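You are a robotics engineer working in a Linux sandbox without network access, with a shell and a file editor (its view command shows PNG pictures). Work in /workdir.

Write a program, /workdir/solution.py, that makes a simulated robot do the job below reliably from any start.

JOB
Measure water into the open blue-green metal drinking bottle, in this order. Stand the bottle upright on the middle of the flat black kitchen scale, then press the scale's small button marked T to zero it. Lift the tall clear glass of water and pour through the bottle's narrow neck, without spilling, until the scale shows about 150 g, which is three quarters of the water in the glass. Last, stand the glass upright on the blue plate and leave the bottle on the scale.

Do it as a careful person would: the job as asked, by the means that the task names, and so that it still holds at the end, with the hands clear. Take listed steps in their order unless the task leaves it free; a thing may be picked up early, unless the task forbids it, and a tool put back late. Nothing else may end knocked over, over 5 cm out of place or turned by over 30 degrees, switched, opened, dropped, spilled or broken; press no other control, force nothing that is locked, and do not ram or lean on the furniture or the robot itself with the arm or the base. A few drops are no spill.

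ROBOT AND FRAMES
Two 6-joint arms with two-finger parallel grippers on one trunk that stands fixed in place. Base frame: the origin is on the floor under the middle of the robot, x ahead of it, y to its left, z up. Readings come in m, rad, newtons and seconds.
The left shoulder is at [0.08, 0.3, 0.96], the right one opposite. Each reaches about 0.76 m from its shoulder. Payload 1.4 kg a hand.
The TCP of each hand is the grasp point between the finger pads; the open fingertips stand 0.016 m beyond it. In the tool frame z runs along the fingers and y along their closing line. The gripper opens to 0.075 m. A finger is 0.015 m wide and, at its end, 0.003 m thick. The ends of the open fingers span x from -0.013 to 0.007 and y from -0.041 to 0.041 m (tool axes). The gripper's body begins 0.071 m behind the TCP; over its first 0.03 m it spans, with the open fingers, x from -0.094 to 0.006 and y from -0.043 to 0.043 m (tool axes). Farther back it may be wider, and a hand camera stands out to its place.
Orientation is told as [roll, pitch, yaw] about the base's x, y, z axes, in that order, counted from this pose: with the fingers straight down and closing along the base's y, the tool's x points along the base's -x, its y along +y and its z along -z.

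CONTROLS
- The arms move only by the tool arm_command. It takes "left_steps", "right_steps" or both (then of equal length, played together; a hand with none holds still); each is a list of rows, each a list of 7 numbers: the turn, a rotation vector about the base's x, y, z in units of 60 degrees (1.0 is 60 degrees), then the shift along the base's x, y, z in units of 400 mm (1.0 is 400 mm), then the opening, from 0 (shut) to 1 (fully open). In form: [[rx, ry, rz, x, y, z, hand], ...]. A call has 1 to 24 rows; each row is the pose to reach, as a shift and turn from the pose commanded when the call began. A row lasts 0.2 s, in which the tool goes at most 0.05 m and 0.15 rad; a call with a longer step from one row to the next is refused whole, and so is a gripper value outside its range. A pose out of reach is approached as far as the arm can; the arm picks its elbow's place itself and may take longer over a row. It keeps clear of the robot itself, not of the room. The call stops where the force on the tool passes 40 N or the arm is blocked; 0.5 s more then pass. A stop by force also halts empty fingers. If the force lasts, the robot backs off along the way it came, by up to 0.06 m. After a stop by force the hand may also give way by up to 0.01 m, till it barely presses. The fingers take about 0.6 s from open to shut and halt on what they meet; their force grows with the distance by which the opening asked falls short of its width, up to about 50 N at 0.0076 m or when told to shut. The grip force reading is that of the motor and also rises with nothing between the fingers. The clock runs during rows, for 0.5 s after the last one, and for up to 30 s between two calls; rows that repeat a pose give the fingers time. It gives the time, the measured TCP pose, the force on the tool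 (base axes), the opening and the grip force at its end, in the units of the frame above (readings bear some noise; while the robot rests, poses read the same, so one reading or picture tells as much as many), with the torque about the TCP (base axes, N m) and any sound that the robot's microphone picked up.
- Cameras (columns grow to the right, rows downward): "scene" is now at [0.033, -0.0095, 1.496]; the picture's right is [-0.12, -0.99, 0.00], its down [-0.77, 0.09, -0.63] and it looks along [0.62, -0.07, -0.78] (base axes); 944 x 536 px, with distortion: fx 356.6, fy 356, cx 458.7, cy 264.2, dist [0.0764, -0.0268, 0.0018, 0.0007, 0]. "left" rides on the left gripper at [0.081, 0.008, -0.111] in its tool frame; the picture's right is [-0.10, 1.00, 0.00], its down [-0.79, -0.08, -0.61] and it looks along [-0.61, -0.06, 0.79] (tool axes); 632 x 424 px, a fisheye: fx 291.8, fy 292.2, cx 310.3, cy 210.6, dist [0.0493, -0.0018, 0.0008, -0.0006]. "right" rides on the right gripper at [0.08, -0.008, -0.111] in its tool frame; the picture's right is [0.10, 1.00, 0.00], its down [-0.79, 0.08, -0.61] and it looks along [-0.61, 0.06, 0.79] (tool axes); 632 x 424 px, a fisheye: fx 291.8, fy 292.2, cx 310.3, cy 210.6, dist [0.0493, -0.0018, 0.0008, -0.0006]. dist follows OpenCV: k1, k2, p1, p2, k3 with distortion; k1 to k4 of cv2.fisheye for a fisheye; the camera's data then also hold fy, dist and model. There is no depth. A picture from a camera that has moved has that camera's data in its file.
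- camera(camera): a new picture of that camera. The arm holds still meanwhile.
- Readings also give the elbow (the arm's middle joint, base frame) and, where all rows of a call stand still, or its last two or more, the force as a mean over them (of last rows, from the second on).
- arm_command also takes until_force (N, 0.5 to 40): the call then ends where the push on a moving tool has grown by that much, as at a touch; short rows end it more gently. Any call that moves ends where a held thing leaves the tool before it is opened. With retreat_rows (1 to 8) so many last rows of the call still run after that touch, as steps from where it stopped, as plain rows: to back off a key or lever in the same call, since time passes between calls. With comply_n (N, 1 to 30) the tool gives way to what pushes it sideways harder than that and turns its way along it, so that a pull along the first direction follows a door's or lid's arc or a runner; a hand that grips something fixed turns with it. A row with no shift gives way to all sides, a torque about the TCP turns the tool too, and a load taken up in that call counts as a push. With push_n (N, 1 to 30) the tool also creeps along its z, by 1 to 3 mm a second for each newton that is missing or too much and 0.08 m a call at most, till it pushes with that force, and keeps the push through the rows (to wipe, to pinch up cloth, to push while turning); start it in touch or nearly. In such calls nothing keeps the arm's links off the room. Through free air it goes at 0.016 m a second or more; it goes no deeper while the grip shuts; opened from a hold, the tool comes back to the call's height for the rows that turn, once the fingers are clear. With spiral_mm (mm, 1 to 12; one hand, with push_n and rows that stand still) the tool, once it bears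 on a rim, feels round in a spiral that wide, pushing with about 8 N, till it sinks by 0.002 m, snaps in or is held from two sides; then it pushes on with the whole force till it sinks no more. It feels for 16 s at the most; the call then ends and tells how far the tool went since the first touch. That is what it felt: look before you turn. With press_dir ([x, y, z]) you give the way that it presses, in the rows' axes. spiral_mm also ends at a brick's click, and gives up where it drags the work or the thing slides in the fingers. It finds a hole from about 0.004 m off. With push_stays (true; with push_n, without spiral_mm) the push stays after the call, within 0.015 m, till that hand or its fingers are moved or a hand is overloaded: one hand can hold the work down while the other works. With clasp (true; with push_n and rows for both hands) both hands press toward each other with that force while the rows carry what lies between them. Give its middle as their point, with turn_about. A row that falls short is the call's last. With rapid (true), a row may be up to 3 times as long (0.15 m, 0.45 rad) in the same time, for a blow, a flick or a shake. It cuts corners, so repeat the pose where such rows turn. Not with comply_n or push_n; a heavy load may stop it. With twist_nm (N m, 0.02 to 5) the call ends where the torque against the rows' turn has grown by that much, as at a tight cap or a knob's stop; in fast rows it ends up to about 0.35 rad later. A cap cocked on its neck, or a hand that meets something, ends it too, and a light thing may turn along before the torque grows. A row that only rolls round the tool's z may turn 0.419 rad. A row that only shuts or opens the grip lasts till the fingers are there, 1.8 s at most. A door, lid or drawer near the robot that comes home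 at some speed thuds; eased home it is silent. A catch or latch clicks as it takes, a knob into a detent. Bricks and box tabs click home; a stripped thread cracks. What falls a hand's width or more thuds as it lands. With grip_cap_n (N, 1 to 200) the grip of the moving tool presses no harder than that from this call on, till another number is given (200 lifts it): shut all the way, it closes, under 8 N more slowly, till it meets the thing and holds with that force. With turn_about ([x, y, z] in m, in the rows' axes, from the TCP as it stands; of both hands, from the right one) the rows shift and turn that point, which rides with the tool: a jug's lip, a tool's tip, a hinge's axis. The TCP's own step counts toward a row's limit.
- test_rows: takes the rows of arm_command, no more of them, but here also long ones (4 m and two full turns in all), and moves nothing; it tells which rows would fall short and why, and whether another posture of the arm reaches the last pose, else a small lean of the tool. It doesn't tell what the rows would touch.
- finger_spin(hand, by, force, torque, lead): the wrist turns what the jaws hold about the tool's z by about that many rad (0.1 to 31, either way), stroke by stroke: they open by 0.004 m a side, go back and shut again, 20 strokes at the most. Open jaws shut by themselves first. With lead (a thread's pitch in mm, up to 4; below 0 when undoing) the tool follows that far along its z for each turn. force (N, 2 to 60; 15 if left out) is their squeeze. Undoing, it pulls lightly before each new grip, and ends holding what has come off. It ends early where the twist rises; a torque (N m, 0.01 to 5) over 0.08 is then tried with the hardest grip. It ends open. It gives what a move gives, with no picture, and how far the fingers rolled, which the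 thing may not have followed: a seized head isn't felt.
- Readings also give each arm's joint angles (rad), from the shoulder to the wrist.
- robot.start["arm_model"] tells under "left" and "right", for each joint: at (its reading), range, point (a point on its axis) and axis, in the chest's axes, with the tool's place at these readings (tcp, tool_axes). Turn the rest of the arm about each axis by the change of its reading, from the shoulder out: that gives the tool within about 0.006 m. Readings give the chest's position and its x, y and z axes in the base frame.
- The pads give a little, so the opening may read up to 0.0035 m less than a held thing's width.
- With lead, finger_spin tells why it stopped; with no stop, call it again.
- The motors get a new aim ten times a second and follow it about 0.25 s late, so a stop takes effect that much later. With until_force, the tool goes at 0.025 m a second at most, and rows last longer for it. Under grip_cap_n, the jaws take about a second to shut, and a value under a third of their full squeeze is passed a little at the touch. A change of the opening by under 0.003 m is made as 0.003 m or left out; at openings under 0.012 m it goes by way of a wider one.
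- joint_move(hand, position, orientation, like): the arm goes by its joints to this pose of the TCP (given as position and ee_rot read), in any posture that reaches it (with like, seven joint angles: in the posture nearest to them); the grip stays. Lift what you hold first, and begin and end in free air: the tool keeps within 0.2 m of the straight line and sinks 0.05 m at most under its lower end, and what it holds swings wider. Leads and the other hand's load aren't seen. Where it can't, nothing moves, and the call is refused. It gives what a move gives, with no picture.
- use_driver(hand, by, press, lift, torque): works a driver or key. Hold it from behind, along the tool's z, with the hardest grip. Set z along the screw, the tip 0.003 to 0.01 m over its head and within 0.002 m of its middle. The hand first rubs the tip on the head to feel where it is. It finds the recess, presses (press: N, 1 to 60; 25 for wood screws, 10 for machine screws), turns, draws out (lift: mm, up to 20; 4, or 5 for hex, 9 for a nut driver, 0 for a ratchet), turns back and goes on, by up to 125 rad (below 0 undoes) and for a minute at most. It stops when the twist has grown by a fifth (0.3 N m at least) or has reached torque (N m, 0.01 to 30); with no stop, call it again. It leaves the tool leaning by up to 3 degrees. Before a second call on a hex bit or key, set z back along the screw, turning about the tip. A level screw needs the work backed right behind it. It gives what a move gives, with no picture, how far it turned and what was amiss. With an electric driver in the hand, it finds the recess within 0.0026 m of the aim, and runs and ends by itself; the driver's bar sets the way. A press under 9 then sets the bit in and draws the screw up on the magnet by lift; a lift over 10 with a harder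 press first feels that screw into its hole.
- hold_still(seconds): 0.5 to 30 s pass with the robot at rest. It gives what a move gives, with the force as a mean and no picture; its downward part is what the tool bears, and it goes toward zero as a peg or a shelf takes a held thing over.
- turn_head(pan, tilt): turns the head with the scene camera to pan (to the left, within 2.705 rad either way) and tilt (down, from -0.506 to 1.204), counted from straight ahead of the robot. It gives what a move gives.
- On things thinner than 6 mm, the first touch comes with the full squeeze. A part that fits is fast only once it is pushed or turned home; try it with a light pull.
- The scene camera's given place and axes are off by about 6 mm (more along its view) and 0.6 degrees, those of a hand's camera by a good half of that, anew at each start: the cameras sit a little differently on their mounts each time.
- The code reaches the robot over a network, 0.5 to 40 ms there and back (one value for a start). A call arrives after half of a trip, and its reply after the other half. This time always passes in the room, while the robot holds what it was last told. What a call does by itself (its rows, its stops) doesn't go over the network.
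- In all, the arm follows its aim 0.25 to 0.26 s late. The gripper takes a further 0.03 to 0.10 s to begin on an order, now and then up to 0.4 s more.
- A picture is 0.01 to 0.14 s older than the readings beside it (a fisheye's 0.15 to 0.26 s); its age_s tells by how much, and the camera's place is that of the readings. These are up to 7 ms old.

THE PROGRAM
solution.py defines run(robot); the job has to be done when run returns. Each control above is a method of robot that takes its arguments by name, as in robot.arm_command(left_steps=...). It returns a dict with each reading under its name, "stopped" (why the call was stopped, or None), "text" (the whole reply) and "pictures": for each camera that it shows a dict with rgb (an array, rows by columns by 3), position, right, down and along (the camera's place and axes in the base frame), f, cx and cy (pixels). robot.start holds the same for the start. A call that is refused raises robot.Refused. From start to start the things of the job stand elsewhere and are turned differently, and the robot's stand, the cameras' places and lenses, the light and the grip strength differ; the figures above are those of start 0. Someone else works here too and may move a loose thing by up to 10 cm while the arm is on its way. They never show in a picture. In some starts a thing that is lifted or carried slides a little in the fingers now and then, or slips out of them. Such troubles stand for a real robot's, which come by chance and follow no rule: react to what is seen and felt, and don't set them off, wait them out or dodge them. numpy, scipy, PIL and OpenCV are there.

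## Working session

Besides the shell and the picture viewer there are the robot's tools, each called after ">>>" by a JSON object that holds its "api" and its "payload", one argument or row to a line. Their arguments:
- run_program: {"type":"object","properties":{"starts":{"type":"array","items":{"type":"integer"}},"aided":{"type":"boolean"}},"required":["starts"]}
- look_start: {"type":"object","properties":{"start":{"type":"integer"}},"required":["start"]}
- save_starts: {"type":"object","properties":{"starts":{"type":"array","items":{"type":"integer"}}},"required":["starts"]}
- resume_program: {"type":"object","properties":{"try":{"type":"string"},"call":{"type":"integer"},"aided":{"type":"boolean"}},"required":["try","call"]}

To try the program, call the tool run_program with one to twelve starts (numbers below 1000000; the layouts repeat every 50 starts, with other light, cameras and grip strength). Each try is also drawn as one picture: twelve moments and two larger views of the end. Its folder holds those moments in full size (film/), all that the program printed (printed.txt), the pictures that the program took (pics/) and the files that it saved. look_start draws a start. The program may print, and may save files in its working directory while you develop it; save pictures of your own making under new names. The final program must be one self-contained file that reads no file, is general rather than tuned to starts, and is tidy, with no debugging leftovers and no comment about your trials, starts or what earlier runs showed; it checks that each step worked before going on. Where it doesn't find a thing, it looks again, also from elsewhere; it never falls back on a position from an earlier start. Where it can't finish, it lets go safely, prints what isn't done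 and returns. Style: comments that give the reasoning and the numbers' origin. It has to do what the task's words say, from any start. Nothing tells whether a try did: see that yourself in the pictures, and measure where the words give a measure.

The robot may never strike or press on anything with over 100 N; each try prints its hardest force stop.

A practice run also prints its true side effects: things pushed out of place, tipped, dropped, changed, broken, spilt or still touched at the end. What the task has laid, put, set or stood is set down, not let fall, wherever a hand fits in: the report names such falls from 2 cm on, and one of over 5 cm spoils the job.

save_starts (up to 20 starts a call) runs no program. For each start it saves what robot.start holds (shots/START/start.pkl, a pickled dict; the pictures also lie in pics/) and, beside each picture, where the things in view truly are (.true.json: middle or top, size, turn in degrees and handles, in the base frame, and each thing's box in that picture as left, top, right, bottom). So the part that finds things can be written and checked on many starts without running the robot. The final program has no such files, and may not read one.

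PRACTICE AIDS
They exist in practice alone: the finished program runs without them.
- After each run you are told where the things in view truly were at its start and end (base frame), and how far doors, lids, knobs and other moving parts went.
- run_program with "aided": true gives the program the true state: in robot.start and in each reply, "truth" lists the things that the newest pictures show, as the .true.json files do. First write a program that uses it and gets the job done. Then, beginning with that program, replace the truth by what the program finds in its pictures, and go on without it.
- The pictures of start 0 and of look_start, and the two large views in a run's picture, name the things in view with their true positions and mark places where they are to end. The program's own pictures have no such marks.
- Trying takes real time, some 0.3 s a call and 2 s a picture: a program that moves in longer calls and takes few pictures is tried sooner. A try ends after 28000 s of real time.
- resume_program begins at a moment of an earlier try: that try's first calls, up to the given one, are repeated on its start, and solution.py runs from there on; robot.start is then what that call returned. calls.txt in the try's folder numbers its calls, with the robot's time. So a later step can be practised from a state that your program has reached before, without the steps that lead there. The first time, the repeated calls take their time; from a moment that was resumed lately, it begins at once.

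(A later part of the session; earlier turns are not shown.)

```bash
cd /workdir; wc -l src/*.py; cat src/f_job.py
```

```text
  262 src/a_vision.py
  222 src/b_things.py
   50 src/c_display.py
  253 src/d_arm.py
  388 src/f_job.py
   69 src/z_dev.py
 1244 total
# ---------------------------------------------------------------- the job

GRAMS = 150
HEAD_POSES = ((0, 0.8), (0.35, 0.9), (-0.35, 0.9), (0, 0.6), (0, 1.05))
WORKTOP = np.array([0.6, 0, COUNTER]), (0.32, 0.55)  # middle and half sizes of what the arms can reach
PITCH = 8 * DEG  # nearly level for reach, yet steep enough to keep the hand's camera off the worktop
CLEARANCE = 0.03  # under what is carried: more than the arm's error and sag, and little to fall
FLOW = 9.3 / DEG  # grams that leave the glass for each rad of tilt, between 65 and 85 degrees


class Job:
    def __init__(self, robot):
        self.robot = robot
        self.left, self.right = Arm(robot, 'left'), Arm(robot, 'right')
        self.things = [kind(np.full(3, np.nan)) for kind in (Scale, Plate, Bottle, Glass)]
        self.scale, self.plate, self.bottle, self.glass = self.things
        self.bases = {self.bottle: self.scale, self.glass: self.plate}
        self.head_mount = None
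        self.home = None  # where the load was taken from
        self.zeroed, self.grams = False, 0
        self.extra_height = 0  # of the lip over the mouth

    # ------------------------------------------------------------ seeing

    def scene(self):
        return View(self.robot.camera(camera='scene')['pictures']['scene'], None, self.head_mount or Pose())

    def survey(self):
        """Find all four things afresh, if need be with the head turned other ways."""
        missing = list(self.things)
        for pan, tilt in HEAD_POSES:
            self.robot.turn_head(pan=pan, tilt=tilt)
            view, seen = self.scene(), []
            for thing in list(missing):
                base = self.bases.get(thing)
                on_base = base and base not in missing and thing.locate(view, base.point(base.seat), (0.07, 0.07))
                if on_base or thing.locate(view, *WORKTOP):
                    missing.remove(thing)
                    seen.append(thing)
            if seen and not self.head_mount:  # the things' known sizes correct the camera's stated height and tilt
                stated = view.lens
                slack = {thing: [0.05, 0.05] + thing.slack[2:] for thing in seen}
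                fit([(view, thing) for thing in seen], {view: [0.006] * 3 + [0.01] * 3, **slack}, (4, 3, 2, 2))
                self.head_mount = stated.inverse() * view.lens
            note('survey', view, seen, [t.dbg for t in self.things])  #DBG
            if not missing:
                break
        if (pan, tilt) != HEAD_POSES[0]:
            self.robot.turn_head(pan=HEAD_POSES[0][0], tilt=HEAD_POSES[0][1])
        for thing in missing:
            thing.p = np.full(3, np.nan)
        if missing:
            raise Trouble(f'the {missing[0].name} is not to be seen standing')

    def follow(self, thing):
        """See with the head whether a thing is still 'there', was 'moved' (it is then followed) or is 'hidden'."""
        view = self.scene()
        share, twin = thing.search(view, thing.p, (0.13, 0.13))
        note('follow', view, [twin], thing.dbg)  #DBG
        if size(twin.p - thing.p) < 0.012 and share > 0.3:  # a hand may cover half of it
            return 'there'
        if share < thing.least:
            return 'hidden'
        thing.become(twin)
        return 'moved'

    def expect(self, thing):
        if self.follow(thing) == 'moved':
            raise Trouble(f'the {thing.name} was moved')

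    def sight(self, arm, thing, others, span):
        """Learn from the hand's camera where the hand is beside a thing; the others steady the fit.

        span is how many pixels the picture may be off, and so also how far the last estimate is trusted.
        """
        view, others = arm.look_past(), copy.deepcopy(others)
        view.aim([thing], span)
        slack = {view: [min(0.012, 0.0004 * span)] * 3 + [min(0.03, 0.001 * span)] * 3,
                 **{other: 0.3 * np.array(other.slack) for other in others}}
        shares = fit([(view, each) for each in [thing] + others], slack, (12, 10, 7, 5, 3, 2, 2)[2 * (span < 20):])
        if shares[0] < thing.least:  #DBG
            note('LOST', view, [thing] + others, shares, arm)  #DBG
        if shares[0] < thing.least:
            raise Trouble(f'the {arm.side} hand does not see the {thing.name} where it should be')
        arm.learn(view)
        note('sight', view, [thing] + others, shares, arm)  #DBG

    def weigh(self):
        """The grams on the display, as the left hand sees them."""
        for _ in range(3):
            view = self.left.look()
            grams = read_display(view, self.scale)
            note('weigh', view, [self.scale], [-1 if grams is None else grams], self.right if self.right.load else None, True)  #DBG
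            if grams is not None:
                return grams
        raise Trouble('the display cannot be read')

    # ------------------------------------------------------------ taking and setting down

    def pick(self, arm, thing):
        """Take a standing thing from the side and lift it clear."""
        def stand_off(yaw, back):
            return Pose(thing.p + (thing.grip_height + 0.2 * back) * UP - back * heading(yaw), attitude(yaw, PITCH))

        def cost(yaw):
            poses = [stand_off(yaw, back) for back in (0, 0.05, 0.09)]
            return abs(yaw - straight) + sum(arm.strain(pose) + crowding(pose, others) for pose in poses)

        others = [other for other in self.things if other is not thing]
        straight = arm.toward(thing.p)
        yaw = min(straight + np.arange(-75, 76, 15) * DEG, key=cost)
        print('pick', thing.name, 'yaw off', round((yaw - straight) / DEG), 'cost', round(cost(yaw), 2))  #DBG
        # The first halt is far enough off to spare a thing that was meanwhile moved toward the hand.
        arm.jaws = 1.0
        first = next((back for back in (0.16, 0.125) if arm.strain(stand_off(yaw, back)) < 1), 0.09)
        arm.travel(stand_off(yaw, first))
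        self.expect(thing)
        landmarks = [self.bottle] if thing is self.glass else []
        self.sight(arm, thing, landmarks, 60)
        for back, span in ((0.115, 24), (0.075, 16), (0.04, 12)):
            arm.go(stand_off(yaw, min(back, first)), 0.003)
            if back > 0.1:
                self.expect(thing)
            self.sight(arm, thing, landmarks, span)
        for back in (0.03, 0):
            arm.go(stand_off(yaw, back), 0.002)
            if size(arm.miss(stand_off(yaw, back))[0]) > 0.01:
                raise Trouble(f'the {arm.side} hand does not get at the {thing.name}')
        arm.grip(0.0)
        if abs(arm.reading('opening') - 2 * thing.radius) > 0.005:
            raise Trouble(f'the fingers missed the {thing.name}')
        # The pads centre it between them.
        self.home = Pose(thing.p, turn(yaw * UP))
        hold = arm.pose().inverse() * self.home
        axis = unit(hold.R[:, 2] * [1, 0, 1])
        arm.hold = Pose(hold.p * [1, 0, 1], np.array([np.cross(Y, axis), Y, axis]).T)
        arm.load, arm.width = thing, arm.reading('opening')
        arm.step()  # takes up the weight
        arm.go(self.home.shifted(CLEARANCE * UP), 0.008)

    def let_go(self, arm, place):
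        """Lower the load till it stands at the place, hand its weight over, and only then open."""
        arm.sink(place, 2)
        arm.load = None
        arm.step()
        arm.grip(1.0)

    def place(self, thing):
        """Where a thing is to stand: on its base's middle, or just short of it where an arm's reach ends."""
        base = self.bases[thing]
        seat = base.point(base.seat)
        # Both hands have to get at the bottle, and reaching high takes some 5 cm of their range.
        arms, reach, most = ([self.left, self.right], 0.69, 0.018) if thing is self.bottle else ([self.right], 0.73, 0.032)
        way = max(((seat - arm.shoulder) * [1, 1, 0] for arm in arms), key=size)
        return seat - np.clip(size(way) - reach, 0, most) * unit(way)

    def stand(self, arm):
        """Stand the load on its base."""
        thing, base = arm.load, self.bases[arm.load]
        self.follow(base)
        for _ in range(3):
            yaw = arm.toward(self.place(thing))
            place = Pose(self.place(thing), turn(yaw * UP))
            over = place.shifted(CLEARANCE * UP - 0.01 * heading(yaw))  # the arm reaches less far up there
            if thing.p[2] < over.p[2] - 0.008:  # rise before crossing the base's edge
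                arm.go(Pose(thing.p * [1, 1, 0] + over.p[2] * UP, turn(bearing(thing.R[:, 0]) * UP)), 0.008)
            arm.go(over, 0.006)
            if self.follow(base) == 'there':
                arm.go(place.shifted(0.015 * UP), 0.005)
                if size(arm.miss(place)[0][:2]) > 0.015:
                    raise Trouble(f'the {base.name} is out of reach')
                return self.let_go(arm, place)
        raise Trouble(f'the {base.name} is not to be seen under the hand')

    def clear(self):
        """Put back what a hand still holds and take both hands out of the way."""
        for arm in (self.right, self.left):
            if arm.load:
                with contextlib.suppress(Trouble):
                    arm.go(self.home.shifted(CLEARANCE * UP), 0.006)
                    self.let_go(arm, self.home)
            if arm.load:  # the way back is barred: stand it where it is
                with contextlib.suppress(Trouble):
                    self.let_go(arm, Pose(arm.load.p * [1, 1, 0] + COUNTER * UP, self.home.R))
            if not arm.parked and not arm.load:
                with contextlib.suppress(Trouble):
                    if arm.jaws < 1:
                        arm.grip(1.0)
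                    arm.back_off()
                    arm.park()

    # ------------------------------------------------------------ the scale

    def press_button(self):
        """Press T with a left fingertip."""
        arm, button = self.left, self.scale.point(self.scale.button)

        def over(choice, height, behind=0):
            yaw, down, roll = choice
            R, tip = attitude(straight + yaw, down, roll), [0.002, -0.0125 * np.sign(roll), 0.016]
            return Pose(button + height * UP - behind * heading(straight + yaw) - R @ tip, R)

        def cost(choice):
            yaw, down, roll = choice
            return (abs(yaw) + abs(down - 55 * DEG) + 0.4 * abs(roll) + 2 * arm.strain(over(choice, 0.05))
                    + 2 * crowding(over(choice, 0), [self.bottle, self.glass]))

        straight = arm.toward(button)
        best = min(itertools.product(np.array([-20, 0, 20]) * DEG, np.arange(25, 66, 5) * DEG,
                                     np.arange(-90, 91, 45) * DEG), key=cost)
        print('press', np.array(best) / DEG, round(cost(best), 2))  #DBG
        # Rolled, shut fingers could pinch the button's edge in their seam: then the lower one presses alone.
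        arm.jaws = 0.32 if best[2] else 0.0
        arm.travel(over(best, 0.07, 0.07))
        self.expect(self.scale)
        for height, behind, span in ((0.055, 0.02, 60), (0.035, 0, 24)):  # lower down, the glossy deck mirrors the wall
            arm.go(over(best, height, behind), 0.003)
            self.sight(arm, self.scale, [self.bottle], span)
        arm.go(over(best, 0.018), 0.003)
        arm.sink(over(best, 0), 5)
        arm.go(over(best, 0.04, 0.01))
        arm.travel(over(best, 0.09, 0.08), 0.02)

    def watch(self):
        """Hold the left camera where it reads the display, with the fingers well under the pouring hand."""
        arm = self.left
        line = arm.toward(self.bottle.p)
        lens = self.bottle.p * [1, 1, 0] + (COUNTER + 0.19) * UP - 0.265 * heading(line + 8 * DEG)
        # Rolled on its side, the camera's wide angle runs upright and it looks 37 degrees left of the fingers.
        R = attitude(line - 30 * DEG, 18 * DEG, -90 * DEG)
        target = Pose(lens - R @ arm.mount.p, R)
        print('watch', round(arm.strain(target), 2))  #DBG
        arm.jaws = 0.0
        arm.travel(target, 0.01)
        self.sight(arm, self.bottle, [self.scale], 60)

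    def zero(self):
        self.press_button()
        self.watch()
        if self.weigh() > 1:
            raise Trouble('the scale did not go to zero')
        self.zeroed = True

    # ------------------------------------------------------------ pouring

    def slid(self):
        """How far the glass hangs lower in the fingers than it was taken."""
        return self.right.hold.inverse().p[2] - self.glass.grip_height

    def pour_pose(self, yaw, spin, tilt):
        """The glass's pose at a tilt to the left. Its lip comes over the mouth by 56 degrees, before water runs.

        The hand is swung round the glass's axis by spin: one way lifts the lower finger's root off the
        bottle, the other gains reach. The lip's height keeps that finger about 8 mm off the neck. The lip
        stops short of the mouth's middle by about what the stream is thrown forward.
        """
        R = turn(yaw * UP) @ turn(-tilt * X) @ turn(spin * UP)
        far, late = ramp(tilt, 56 * DEG, 25 * DEG), ramp(tilt, 57 * DEG, 82 * DEG)
        early_height, late_height = (np.interp(spin / DEG, (-15, 0, 25), row) for row in ((0.043, 0.029, 0.023),
                                                                                          (0.027, 0.019, 0.016)))
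        height = (1 - late) * early_height + late * late_height + 0.5 * max(self.slid(), 0) + self.extra_height
        lip = (self.bottle.point((self.bottle.height + height) * UP) - 0.08 * far * heading(yaw)
               - (0.004 + 0.002 * late + 0.085 * far) * heading(yaw + 90 * DEG))
        return Pose(lip - R @ (self.glass.radius * heading(90 * DEG - spin) + self.glass.height * UP), R)

    def pour(self):
        """Bring the glass to the bottle, pour, and set it upright again beside the bottle."""
        arm = self.right

        def cost(choice):
            tools = [self.pour_pose(straight + choice[0], choice[1], tilt * DEG) * arm.hold.inverse() for tilt in (57, 82)]
            return abs(choice[0]) + 2 * (25 * DEG - choice[1]) + sum(map(arm.strain, tools))

        def approach(tilt, within, span):
            arm.go(pose(tilt * DEG), within)
            if self.slid() > 0.015:  # the rim would be too near the fingers to keep them off the bottle
                raise Trouble('the glass slid in the fingers')
            self.sight(arm, self.bottle, [self.scale], span)

        self.expect(self.bottle)
        straight = arm.toward(self.bottle.p)
        swing, spin = choice = min(itertools.product(np.arange(-10, 21, 5) * DEG, np.arange(-15, 26, 5) * DEG), key=cost)
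        print('pour', np.array(choice) / DEG, round(cost(choice), 2))  #DBG
        pose = functools.partial(self.pour_pose, straight + swing, spin)
        arm.go(Pose(pose(0).p * [1, 1, 0] + (COUNTER + CLEARANCE) * UP, pose(0).R))
        full, before = self.glass.shape[0], self.grams
        # Water runs once its level surface reaches the lip.
        onset = np.arctan((self.glass.height - full) / self.glass.bore) if not before else 64 * DEG + before / FLOW
        try:
            for tilt, span in ((0, 60), (25, 24), (45, 16)):
                approach(tilt, 0.006, span)
            for _ in range(4):
                approach(57, 0.003, 12)
                if size(arm.miss(pose(57 * DEG))[0]) < 0.004:
                    break
            else:
                raise Trouble('the lip does not come to rest over the mouth')
            self.tip(pose, onset)
        finally:
            for tilt in (55, 30, 0):
                if arm.load and self.glass.tilt > tilt * DEG:
                    arm.go(pose(tilt * DEG), 0.012, stride=0.15)
        self.account(self.weigh())  # with the glass away, nothing but the water weighs
        self.extra_height += 0.004  # if that is too little, the glass may have weighed on the bottle

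    def account(self, grams):
        """Book a reading: what the bottle has gained, the glass has lost."""
        self.glass.shape[0] -= (grams - self.grams) * 1e-6 / (np.pi * self.glass.bore ** 2)
        self.grams = grams

    def tip(self, pose, onset):
        """Tilt on in small steps till the display shows the amount."""
        arm, tilt, before = self.right, 57 * DEG, self.grams
        while self.grams < GRAMS - 3:
            if tilt < onset - 3 * DEG:
                tilt += 3 * DEG
            else:
                tilt += min(2 * DEG, 0.9 * (GRAMS - self.grams) / FLOW)
            if tilt > 90 * DEG or (tilt - onset) * FLOW > self.grams - before + 80:
                raise Trouble('the scale does not show the water that should have run')
            arm.step(*arm.miss(pose(tilt)))
            print(f' tilt {tilt / DEG:.1f}/{self.glass.tilt / DEG:.1f} miss{arm.miss(pose(tilt))[0] * 1000}', end=' ')  #DBG
            arm.check_grip()
            self.account(self.weigh())
            # Stream and display lag by some 30 g, so the last third is poured step by step with a wait.
            if self.grams > GRAMS - 60 and tilt > onset - 3 * DEG:
                with contextlib.suppress(Trouble):  # the hand's shadow may hide the bottle's edges
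                    self.sight(arm, self.bottle, [self.scale], 6)
                for _ in range(6):
                    time.sleep(0.3)
                    last = self.grams
                    self.account(self.weigh())
                    if self.grams - last < 3:
                        break

    # ------------------------------------------------------------ the steps in their order

    def prepare(self):
        """Take both hands up and back, where they neither hide nor threaten anything."""
        for arm in (self.left, self.right):
            if not arm.mount:
                pose = arm.pose()
                arm.travel(Pose([0.25, pose.p[1], COUNTER + 0.12], pose.R), 0.04)
                arm.park()
                arm.calibrate()

    def placed(self, thing):
        return size(thing.p - self.place(thing)) < (0.015 if thing is self.bottle else 0.025)

    def undone(self):
        steps = (('stand the bottle on the scale', self.placed(self.bottle)),
                 ('zero the scale', self.zeroed),
                 (f'pour {GRAMS} g', self.grams >= GRAMS - 5),
                 ('stand the glass on the blue plate', self.placed(self.glass)))
        return [step for step, done in steps if not done]

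    def work(self):
        """Do the next steps, up to where a hand has set something down."""
        if not self.placed(self.bottle):
            self.pick(self.left, self.bottle)
            return self.stand(self.left)
        if not self.zeroed:
            self.zero()
        elif self.grams < GRAMS - 5:
            self.watch()
            self.grams = self.weigh()
        self.pick(self.right, self.glass)
        for _ in range(3):
            if self.grams < GRAMS - 5:
                self.pour()
        self.stand(self.right)


def run(robot):
    job = Job(robot)
    for _ in range(12):
        try:
            job.prepare()
            job.survey()
            if not job.undone():
                return print(f'Done: the scale shows {job.grams} g.')
            job.work()
        except (Trouble, robot.Refused) as trouble:
            print(f'Trouble: {trouble}.')
            TROUBLES.append(1)  #DBG
        job.clear()
        if len(TROUBLES) >= MAX_TROUBLES: break  #DBG
    print('Not done:', ', '.join(job.undone()))
```

```bash
cd /workdir; cat src/a_vision.py src/b_things.py
```

```text
"""Weigh 150 g of water from a glass into a bottle.

The left hand stands the bottle on the scale, zeroes the scale and then watches the pour; the right
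hand pours and stands the glass on the blue plate. The motors misread a hand's place by about a
centimetre, so every exact move is steered by fitting known outlines to the cameras' pictures.
Lengths are in m, angles in rad, and everything is in the base frame unless a comment says otherwise.
"""
import contextlib
import copy
import functools
import itertools
import time

import cv2
import numpy as np
from scipy.spatial.transform import Rotation

X, Y, UP = np.eye(3)
DEG = np.pi / 180
COUNTER = 0.91  # standard height of a kitchen worktop; touch gives the last millimetres


class Trouble(Exception):
    """A step did not work out."""


# ---------------------------------------------------------------- geometry

def turn(vector):
    return cv2.Rodrigues(np.asarray(vector, float))[0]


def unturn(matrix):
    return Rotation.from_matrix(matrix).as_rotvec()


def size(vector):
    return float(np.linalg.norm(vector))


def unit(v):
    return v / (np.linalg.norm(v, axis=-1, keepdims=True) + 1e-12)


def ramp(x, zero, one):
    return np.clip((x - zero) / (one - zero), 0, 1)


def heading(angle):
    return np.stack([np.cos(angle), np.sin(angle), np.zeros_like(angle)], -1)


def bearing(v):
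    return np.arctan2(v[..., 1], v[..., 0])


def attitude(yaw, down, roll=0.0):
    """Tool axes for fingers that point along yaw and down; unrolled, the camera hangs below."""
    return turn(yaw * UP) @ turn(down * Y) @ turn(roll * X) @ turn(90 * DEG * Y)


class Pose:
    """A place and axes, and for things of uncertain size some shape numbers."""

    def __init__(self, p=(0, 0, 0), R=np.eye(3)):
        self.p, self.R, self.shape = np.array(p, float), np.array(R, float), np.zeros(0)

    def __mul__(self, other):
        return Pose(self.point(other.p), self.R @ other.R)

    def inverse(self):
        return Pose(-self.R.T @ self.p, self.R.T)

    def point(self, local):
        return np.asarray(local) @ self.R.T + self.p

    def shifted(self, by):
        return Pose(self.p + by, self.R)

    def become(self, other):
        self.p, self.R = other.p.copy(), other.R.copy()

    def nudged(self, move):
        return Pose(self.p + move[:3], turn(move[3:6]) @ self.R)

    def beyond(self, other):
        """The shift and turn that lead here from the other pose."""
        return np.r_[self.p - other.p, unturn(self.R @ other.R.T)]

    @property
    def tilt(self):
        return np.arccos(np.clip(self.R[2, 2], -1, 1))


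# ---------------------------------------------------------------- pictures

def sample(image, uv):
    """The image's values at the pixels uv, which may have any shape."""
    flat = uv.astype(np.float32).reshape(-1, 2)
    grid = np.pad(flat, ((0, -len(flat) % 512), (0, 0))).reshape(-1, 512, 2)
    out = cv2.remap(image, grid, None, cv2.INTER_LINEAR, borderMode=cv2.BORDER_REPLICATE)
    return out.reshape((-1,) + image.shape[2:])[:len(flat)].reshape(uv.shape[:-1] + image.shape[2:])


def camera_pose(picture):
    u, _, vt = np.linalg.svd(np.array([picture['right'], picture['down'], picture['along']]).T)
    return Pose(picture['position'], u @ vt)


class View(Pose):
    """A picture. Its pose is that of the camera's carrier; mount leads from there to the lens."""

    def __init__(self, picture, carrier=None, mount=Pose()):
        carrier = carrier or camera_pose(picture)
        super().__init__(carrier.p, carrier.R)
        self.mount = mount
        self.focal = np.array([picture['f'], picture.get('fy', picture['f'])])
        self.centre = np.array([picture['cx'], picture['cy']])
        self.dist, self.fisheye = picture['dist'], picture['model'] == 'fisheye'
        # Worktop and walls fill the brighter part of every picture: scaling them to one grey
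        # takes out the light's strength and the camera's colour cast.
        rgb = picture['rgb'].astype(np.float32)
        grey = rgb.mean(2)
        low, high = np.percentile(grey, [65, 92])
        self.rgb = (rgb * 180 / np.median(rgb[(grey >= low) & (grey <= high)], 0)).astype(np.float32)
        r, g, b = np.moveaxis(cv2.GaussianBlur(self.rgb, (0, 0), 0.8), 2, 0)
        grey, total = (r + g + b) / 3, r + g + b + 40  # the 40 keeps dark grain from passing as colour
        light = 1.5 * ramp(np.log(grey + 8), np.log(20), np.log(130))  # steps in this stay the same in a shadow
        self.maps = {'teal': ramp((np.minimum(g, b) - r) / total, 0.04, 0.10) * ramp(g / (b + 1), 0.66, 0.74),
                     'blue': ramp((b - g) / total, 0.06, 0.12) * ramp(b, 50, 80),
                     'dark': ramp(grey, 135, 55), 'light': light, 'black': -light}
        self.usable = np.ones(grey.shape, np.float32)
        cv2.rectangle(self.usable, (0, 0), grey.shape[::-1], 0, 8)
        if self.fisheye:  # its corners are black
            v, u = np.indices(grey.shape)
            self.usable[np.hypot(u - self.centre[0], v - self.centre[1]) > 318] = 0

    @property
    def lens(self):
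        return self * self.mount

    def project(self, points):
        """Pixels of points, by OpenCV's two lens models."""
        x, y, z = np.moveaxis(self.lens.inverse().point(points), -1, 0)
        k = self.dist
        if self.fisheye:
            r = np.hypot(x, y) + 1e-12
            t = np.minimum(np.arctan2(r, z), 1.5)
            gain = t * np.polyval([k[3], k[2], k[1], k[0], 1], t * t) / r
            return np.stack([x * gain, y * gain], -1) * self.focal + self.centre
        x, y = x / np.maximum(z, 1e-3), y / np.maximum(z, 1e-3)
        r2 = np.minimum(x * x + y * y, 3)
        gain = np.polyval([k[4], k[1], k[0], 1], r2)
        return np.stack([x * gain + 2 * k[2] * x * y + k[3] * (r2 + 2 * x * x),
                         y * gain + 2 * k[3] * x * y + k[2] * (r2 + 2 * y * y)], -1) * self.focal + self.centre

    def trace(self, thing):
        """Each visible part of a thing's outline: number, colour, point numbers, points, pixels, normals."""
        eye = thing.inverse().point(self.lens.p)
        for part, (colour, (points, tangents, outward, shown)) in enumerate(thing.outline(eye)):
            points = thing.point(points)
            uv = self.project(points)
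            along, out = (self.project(points + 1e-4 * d @ thing.R.T) - uv for d in (tangents, outward))
            normals = unit(along[:, ::-1] * [1, -1])
            normals *= np.where((out * normals).sum(1) < 0, -1, 1)[:, None]
            keep = np.flatnonzero(shown & (sample(self.usable, uv) > 0.9))
            if len(keep):
                yield part, colour, keep, points[keep], uv[keep], normals[keep]

    def edges(self, colour, uv, normals, reach):
        """Offset and weight of the best edge within reach pixels along each normal."""
        line = uv[:, None] + normals[:, None] * np.arange(-reach - 3, reach + 4)[:, None]
        across = normals[:, None, ::-1] * [-1, 1]
        rgb = sum(sample(self.rgb, line + k * across) for k in (-1, 0, 1)) / 3
        if colour == 'line':  # a thin line that is darker than both its sides
            g = np.log(rgb.mean(-1) + 20)
            sharp = np.maximum(0, (g[:, :-4] + g[:, 4:]) / 2 - g[:, 2:-2])
            score = ramp(np.minimum(g[:, :-4], g[:, 4:]) - g[:, 2:-2], 0.02, 0.25)[:, 1:-1] + 0.1 * sharp[:, 1:-1]
        else:  # a sharp step with the colour inside and not outside
            sharp = np.linalg.norm(rgb[:, 3:-1] - rgb[:, 1:-3], axis=-1)
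            m = sample(self.maps[colour], line)
            step = 0.75 * (m[:, :-6] + m[:, 1:-5] - m[:, 5:-1] - m[:, 6:])
            score = np.clip(step, 0, 1) * 1.3 * sharp[:, 1:-1] / (sharp[:, 1:-1] + 25)
        score = score * ((sharp[:, 1:-1] >= sharp[:, :-2]) & (sharp[:, 1:-1] >= sharp[:, 2:]))
        steps = np.arange(-reach, reach + 1)
        row, best = np.arange(len(uv)), np.argmax(score * (1 - 0.4 * (steps / reach) ** 2), 1)
        a, b, c = (sharp[row, best + k] for k in range(3))
        offset = steps[best] + np.clip(0.5 * (c - a) / np.maximum(2 * b - a - c, 1e-6), -0.5, 0.5)
        weight = np.minimum(score[row, best], 1) * (sample(self.usable, uv + normals * offset[:, None]) > 0.9)
        return offset, np.where(weight > 0.15, weight, 0)

    def contrast(self, colour, inside, outside):
        """How well pairs of pixels straddle a border of this colour, from 0 to 1."""
        step = sample(self.maps[colour], inside) - sample(self.maps[colour], outside)
        return np.clip(step, 0, 1) * sample(self.usable, inside) * sample(self.usable, outside)

    def aim(self, things, span):
        """Turn the view about its lens, by up to span pixels, till the outlines meet most borders."""
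        shifts = grid(span, span, 2)[:, :2]
        score = np.zeros(len(shifts))
        for thing in things:
            for _, colour, _, _, uv, normals in self.trace(thing):
                if colour in self.maps:
                    at = uv + shifts[:, None]
                    score += self.contrast(colour, at - 4 * normals, at + 4 * normals).sum(1)
        du, dv = shifts[np.argmax(score * (1 - 0.15 * (shifts ** 2).sum(1) / span ** 2))] / self.focal
        self.become(self.lens * Pose(R=turn([dv, -du, 0])) * self.mount.inverse())

    def hide(self, points):
        """Leave out what lies behind the convex body with these corners."""
        hull = cv2.convexHull(np.round(self.project(points)).astype(np.int32))
        cv2.fillConvexPoly(self.usable, hull, 0)


def grid(half_x, half_y, step):
    x, y = np.meshgrid(*(np.arange(-half, half + step / 2, step) for half in (half_x, half_y)))
    return np.stack([x.ravel(), y.ravel(), np.zeros(x.size)], -1)


def fit(pairs, slack, reaches=(10, 7, 5, 4, 3, 2, 2)):
    """Move views and things till the outlines of the (view, thing) pairs lie on the pictures' edges.

    slack gives, for each that may move, how unsure its place, turn and shape are. This is a robust
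    Gauss-Newton fit that looks for edges within fewer and fewer pixels. It returns for each pair the
    share of the outline that was found.
    """
    sigma = np.concatenate(list(slack.values()))
    first = dict(zip(slack, np.cumsum([0] + [len(s) for s in slack.values()])))
    moved = np.zeros(len(sigma))
    for reach in reaches:
        rows = []
        for number, (view, thing) in enumerate(pairs):
            for part, colour, keep, points, uv, normals in view.trace(thing):
                slope = np.stack([((view.project(points + 1e-5 * e) - uv) * normals).sum(1) / 1e-5
                                  for e in (X, Y, UP)], 1)
                jacobian = np.zeros((len(points), len(sigma)))
                for body, sign in ((view, -1), (thing, 1)):
                    if body in slack:
                        jacobian[:, first[body]:first[body] + 6] = sign * np.c_[slope, np.cross(points - body.p, slope)]
                for k in range(len(slack.get(thing, ())) - 6):
                    thing.shape[k] += 1e-6
                    changed = thing.outline(thing.inverse().point(view.lens.p))[part][1][0][keep]
                    thing.shape[k] -= 1e-6
                    jacobian[:, first[thing] + 6 + k] = ((thing.point(changed) - points) * slope).sum(1) / 1e-6
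                rows.append((jacobian * sigma, *view.edges(colour, uv, normals, reach), np.full(len(uv), number)))
        if not rows:
            return [0.0] * len(pairs)
        jacobian, offset, weight, owner = map(np.concatenate, zip(*rows))
        step = np.zeros(len(sigma))
        for width in (1, 0.5, 0.3, 0.2):  # edges that the rest disagrees with count less and less
            w = weight / (1 + ((offset - jacobian @ step) / max(0.6, width * reach)) ** 2) ** 2
            step = np.linalg.solve(jacobian.T @ (jacobian * w[:, None]) + np.eye(len(sigma)),
                                   jacobian.T @ (w * offset) - moved)
        moved += step
        for body, s in slack.items():
            change = np.pad((step * sigma)[first[body]:first[body] + len(s)], (0, 6 + len(body.shape) - len(s)))
            body.become(body.nudged(change))
            body.shape = body.shape + change[6:]
    found = (weight > 0) & (np.abs(offset - jacobian @ step) < 1.2)
    return [found[owner == number].sum() / max(20, (owner == number).sum()) for number in range(len(pairs))]


# ---------------------------------------------------------------- the things' outlines
# An outline is a list of (colour, [points, tangents, outward directions, shown]) in the thing's own
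# frame, for an eye in that frame. The sizes were measured on the things themselves.

CORNERS = np.array([(1, 1, 0), (-1, 1, 0), (-1, -1, 0), (1, -1, 0)])


def joined(pieces):
    return [np.concatenate(column) for column in zip(*pieces)]


def stroke(a, b, outward, count, shown=True):
    share = (np.arange(count)[:, None] + 0.5) / count
    return a + (b - a) * share, np.tile(unit(b - a), (count, 1)), np.tile(outward, (count, 1)), np.full(count, shown)


def polygon(corners, step):
    """The border of a level polygon whose corners run anticlockwise."""
    corners = np.array(corners)
    return joined(stroke(a, b, np.cross(unit(b - a), UP), max(1, round(size(b - a) / step)))
                  for a, b in zip(corners, np.roll(corners, -1, 0)))


def circle(radius, height, count):
    out = heading((np.arange(count) + 0.5) * 2 * np.pi / count)
    return radius * out + height * UP, np.cross(UP, out), out, np.ones(count, bool)


def lathe(profile, eye, counts):
    """The silhouette of a turned shape; profile runs (radius, height) from the foot's middle to the top's."""
    profile = np.array(profile)
    run = np.diff(profile, axis=0)
    normal = unit(run[:, ::-1] * [1, -1])
    pieces = []
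    for k, count in enumerate(counts, 1):  # where the line of sight grazes each cone
        (radius, height), (nr, nh) = profile[k], normal[k]
        cosine = (nr * radius - nh * (eye[2] - height)) / (nr * np.hypot(*eye[:2]) + 1e-12)
        for side in (-1, 1):
            plane = np.array([heading(bearing(eye) + side * np.arccos(np.clip(cosine, -1, 1))), UP])
            pieces.append(stroke(profile[k] @ plane, profile[k + 1] @ plane, normal[k] @ plane, count, abs(cosine) < 1))
    for k in range(1, len(run)):  # where a convex rim has one face toward the eye and one away
        points, tangents, out, _ = circle(*profile[k], 48)
        faces = [nr * out + nh * UP for nr, nh in normal[k - 1:k + 1]]
        seen = [((eye - points) * face).sum(1) > 0 for face in faces]
        convex = run[k - 1, 0] * run[k, 1] > run[k - 1, 1] * run[k, 0]
        pieces.append((points, tangents, faces[0] + faces[1], (seen[0] != seen[1]) & convex))
    return joined(pieces)


class Thing(Pose):
    """Something on the worktop; its origin is the middle of its foot."""
    yaws = ()  # turns worth trying in a search; none for round things
    slack = [0.01, 0.01, 0, 0, 0, 0]  # how far a fit may move it while it stands

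    def scan(self, view, middle, half):
        """Spots round the middle, and at each the best yaw and how well the outline meets borders."""
        spots, eye = middle + grid(*half, 0.01), view.lens.p
        parts = [(colour, points[shown][::2], unit(outward[shown][::2]))
                 for colour, (points, _, outward, shown) in self.outline(eye - middle)]
        best, best_yaw = np.zeros(len(spots)), np.zeros(len(spots))
        # A round thing's silhouette turns with the line of sight.
        for yaw in self.yaws or [bearing(spots - eye) - bearing(middle - eye)]:
            ahead = np.broadcast_to(heading(yaw), spots.shape)[:, None]
            left = np.cross(UP, ahead)
            score = 0
            for colour, points, outward in parts:
                pair = [view.project(spots[:, None] + q[:, :1] * ahead + q[:, 1:2] * left + q[:, 2:] * UP)
                        for q in (points - 0.008 * outward, points + 0.008 * outward)]
                score = score + view.contrast(colour, *pair).mean(1)
            best, best_yaw = np.maximum(score, best), np.where(score > best, yaw, best_yaw)
        return spots, best_yaw, best

    def search(self, view, middle, half):
        """The share of outline found at the best place within half (along x and y) of the middle, and a twin there."""
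        spots, yaws, score = self.scan(view, middle, half)
        trials = []
        for _ in range(5):
            k = np.argmax(score)
            score[np.linalg.norm(spots - spots[k], axis=1) < 0.025] = -1
            trial = type(self)(spots[k], turn(yaws[k] * UP))
            trial.shape = self.shape.copy()
            trials.append((fit([(view, trial)], {trial: trial.slack}, (7, 5, 4, 3, 2, 2))[0], trial))
        share, best = max(trials, key=lambda trial: trial[0])
        self.dbg = sorted(round(float(t[0]), 2) for t in trials if size(t[1].p - best.p) > .02 or t[1] is best)[::-1][:2]  #DBG
        return share, best

    def locate(self, view, middle, half):
        """Go to the place that a search finds. Tells whether there is one."""
        share, twin = self.search(view, middle, half)
        if share >= self.least:
            self.become(twin)
            self.shape = twin.shape
        return share >= self.least


class Bottle(Thing):
    name, radius, height, least = 'bottle', 0.0337, 0.195, 0.45
    grip_height = 0.11  # above the centre of mass, with 4 cm of straight body left to slide along
    weight = 1.2  # in N; empty, it shows 124 g on the scale

    def outline(self, eye):
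        profile = [(0, 0), (0.030, 0), (0.032, 0.0025), (0.0337, 0.008), (0.0336, 0.149), (0.031, 0.1633),
                   (0.0269, 0.1715), (0.0228, 0.1776), (0.0223, self.height), (0, self.height)]
        return [('teal', lathe(profile, eye, (1, 1, 24, 2, 2, 1, 3)))]

    def slide(self, view):
        """How far along its axis the shoulder and neck, which are dark from below, show from where they should."""
        offsets, score = np.arange(-0.04, 0.0041, 0.001), []
        for offset in offsets:
            twin = Bottle(self.point(offset * UP), self.R)
            score.append(sum(view.contrast('dark', uv - 2 * normals, uv + 2 * normals)
                             @ (twin.inverse().point(points)[:, 2] > 0.155)
                             for _, _, _, points, uv, normals in view.trace(twin)))
        score = np.array(score)
        self.dbg = round(float(score.max()), 1), round(float(score[np.abs(offsets) < 0.0025].max()), 1), float(round(offsets[np.argmax(score)] * 1000, 1))  #DBG
        return offsets[np.argmax(score)] if score.max() > score[np.abs(offsets) < 0.0025].max() + 8 else 0


class Glass(Thing):
    """Clear glass hardly shows. The water in it looks dark, and from above the rim is a thin line."""
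    name, radius, height, least = 'glass', 0.031, 0.15, 0.55
    grip_height = 0.106  # just high enough for the camera under the hand to clear the worktop
    floor, bore = 0.014, 0.029
    slack = Thing.slack + [0.01]

    def __init__(self, *pose):
        super().__init__(*pose)
        self.shape = np.array([0.09])  # the water's level; this one is 200 ml

    @property
    def weight(self):
        return 2.3 + 9810 * np.pi * self.bore ** 2 * (self.shape[0] - self.floor)  # the walls hold 94 ml of glass

    def outline(self, eye):
        level = self.shape[0]
        if eye[2] < 0.3:
            return [('dark', lathe([(0, self.floor), (0.0285, self.floor), (0.0292, level), (0, level)], eye, (20,)))]
        # From above, the water's sides merge with its shadow; the far edge of its surface stays clear.
        points, tangents, out, _ = circle(0.0292, level, 40)
        return [('dark', (points, tangents, out, out @ unit(eye * [1, 1, 0]) < 0.1)),
                ('line', circle(self.radius, self.height, 48))]

    def scan(self, view, middle, half):
        """Seen in the plane of its rim, the glass is a thin dark circle, with dark water under it."""
        step = 0.002
        spots = middle + grid(*half, step)
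        plane = sample(view.rgb.mean(2), view.project(spots + self.height * UP))
        plane = np.log(plane + 20).reshape(-1, round(2 * half[0] / step) + 1)
        score = 0
        for x, y, _ in circle(1 / step, 0, 32)[0]:
            inner, on, outer = (cv2.warpAffine(plane, np.array([[1, 0, -r * x], [0, 1, -r * y]]), plane.shape[::-1],
                                               borderMode=cv2.BORDER_REPLICATE)
                                for r in self.radius + np.array([-0.004, 0, 0.004]))
            score = score + ramp(np.minimum(inner, outer) - on, 0, 0.08)
        water = sum(sample(view.maps['dark'], view.project(spots + self.shape[0] * share * UP)) for share in (0.4, 0.9))
        return spots, np.zeros(len(spots)), score.ravel() * np.minimum(water, 1)

    def slide(self, view):
        """How far along its axis the rim, a faint bright or dark line, shows from where it should."""
        offsets = np.arange(-0.04, 0.0121, 0.0005)
        points, tangents, _, _ = circle(0.0302, self.height, 96)
        points = self.point(points + offsets[:, None, None] * UP)
        uv = view.project(points)
        along = unit(view.project(points + 1e-4 * tangents @ self.R.T) - uv)
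        across, grey = along[..., ::-1] * [1, -1], np.log(view.rgb.mean(2) + 20)
        a, b, c = (sum(sample(grey, uv + i * across + k * along) for k in (-1.5, 0, 1.5)) / 3 for i in (-2, 0, 2))
        ridge = ramp(np.maximum(np.minimum(b - a, b - c), np.minimum(a - b, c - b)), 0, 0.04)
        score = np.average(ridge, 1, across[..., 1] ** 2)  # the rim's sides say nothing about a slide
        self.dbg = round(float(score.max()), 2), round(float(score[np.abs(offsets) < 0.0015].max()), 2), float(round(offsets[np.argmax(score)] * 1000, 1))  #DBG
        # Clutter behind the glass scores too, so a new place has to beat the old one clearly.
        return offsets[np.argmax(score)] if score.max() > max(0.4, score[np.abs(offsets) < 0.0015].max() + 0.15) else 0


class Plate(Thing):
    name, radius, height, least = 'blue plate', 0.0997, 0.02, 0.45
    seat = np.array([0, 0, 0.006])

    def outline(self, eye):
        return [('blue', circle(self.radius, self.height, 48))]


class Scale(Thing):
    """Its x runs from the display to the far end."""
    name, radius, height, least = 'scale', 0.11, 0.018, 0.5
    yaws = tuple(np.arange(-40, 41, 8) * DEG)
    slack = [0.01, 0.01, 0, 0, 0, 0.1]
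    seat = np.array([0.018, 0, 0.018])  # the middle of the pan
    button = np.array([-0.086, -0.055, 0.021])
    display = np.array([-0.086, 0, 0.0185])

    def outline(self, eye):
        corners = [sign * [0.089, 0.0647, 0] + 0.02 * heading((k + share) * np.pi / 2) + self.height * UP
                   for k, sign in enumerate(CORNERS) for share in np.linspace(0, 1, 5)]
        points, tangents, out, _ = polygon(corners, 0.008)
        near = ((eye - points) * out).sum(1) > 0
        points[near, 2] = 0.012  # on the near side the deck's lower edge shows, but from low down it merges with the plinth
        shown = ~near | (eye[2] > 0.1)
        return [('black', (points, tangents, out, shown)),
                ('light', polygon(self.display + CORNERS * [0.0125, 0.0304, 0], 0.004))]


class Fingers(Pose):
    """The fingers' dark outline in the tool frame."""
    # Up the inner edge, over the tip and down the outer edge; y counts from the pad.
    edge = np.array([(-0.0405, 0, -0.035), (-0.0109, 0, 0.0094), (-0.0001, 0, 0.017), (0.0035, 0.0014, 0.017),
                     (0.0066, 0.0021, 0.0111), (0.0073, 0.0059, -0.014), (0.0079, 0.016, -0.0393)])
    root = np.array([(0.008, 0.03, -0.06), (-0.06, 0, -0.07)])

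    def __init__(self, opening):
        super().__init__()
        self.opening = opening

    def hulls(self):
        return [(np.r_[self.edge, self.root] + self.opening / 2 * Y) * [1, side, 1] for side in (-1, 1)]

    def outline(self, eye):
        pieces = []
        for side, q in zip((-1, 1), self.hulls()):
            outward = [-side * Y] * 2 + [X + UP] + [side * Y] * 3
            pieces += map(stroke, q[:-1], q[1:], outward, (10, 4, 1, 3, 5, 10))
        return [('dark', joined(pieces))]
```

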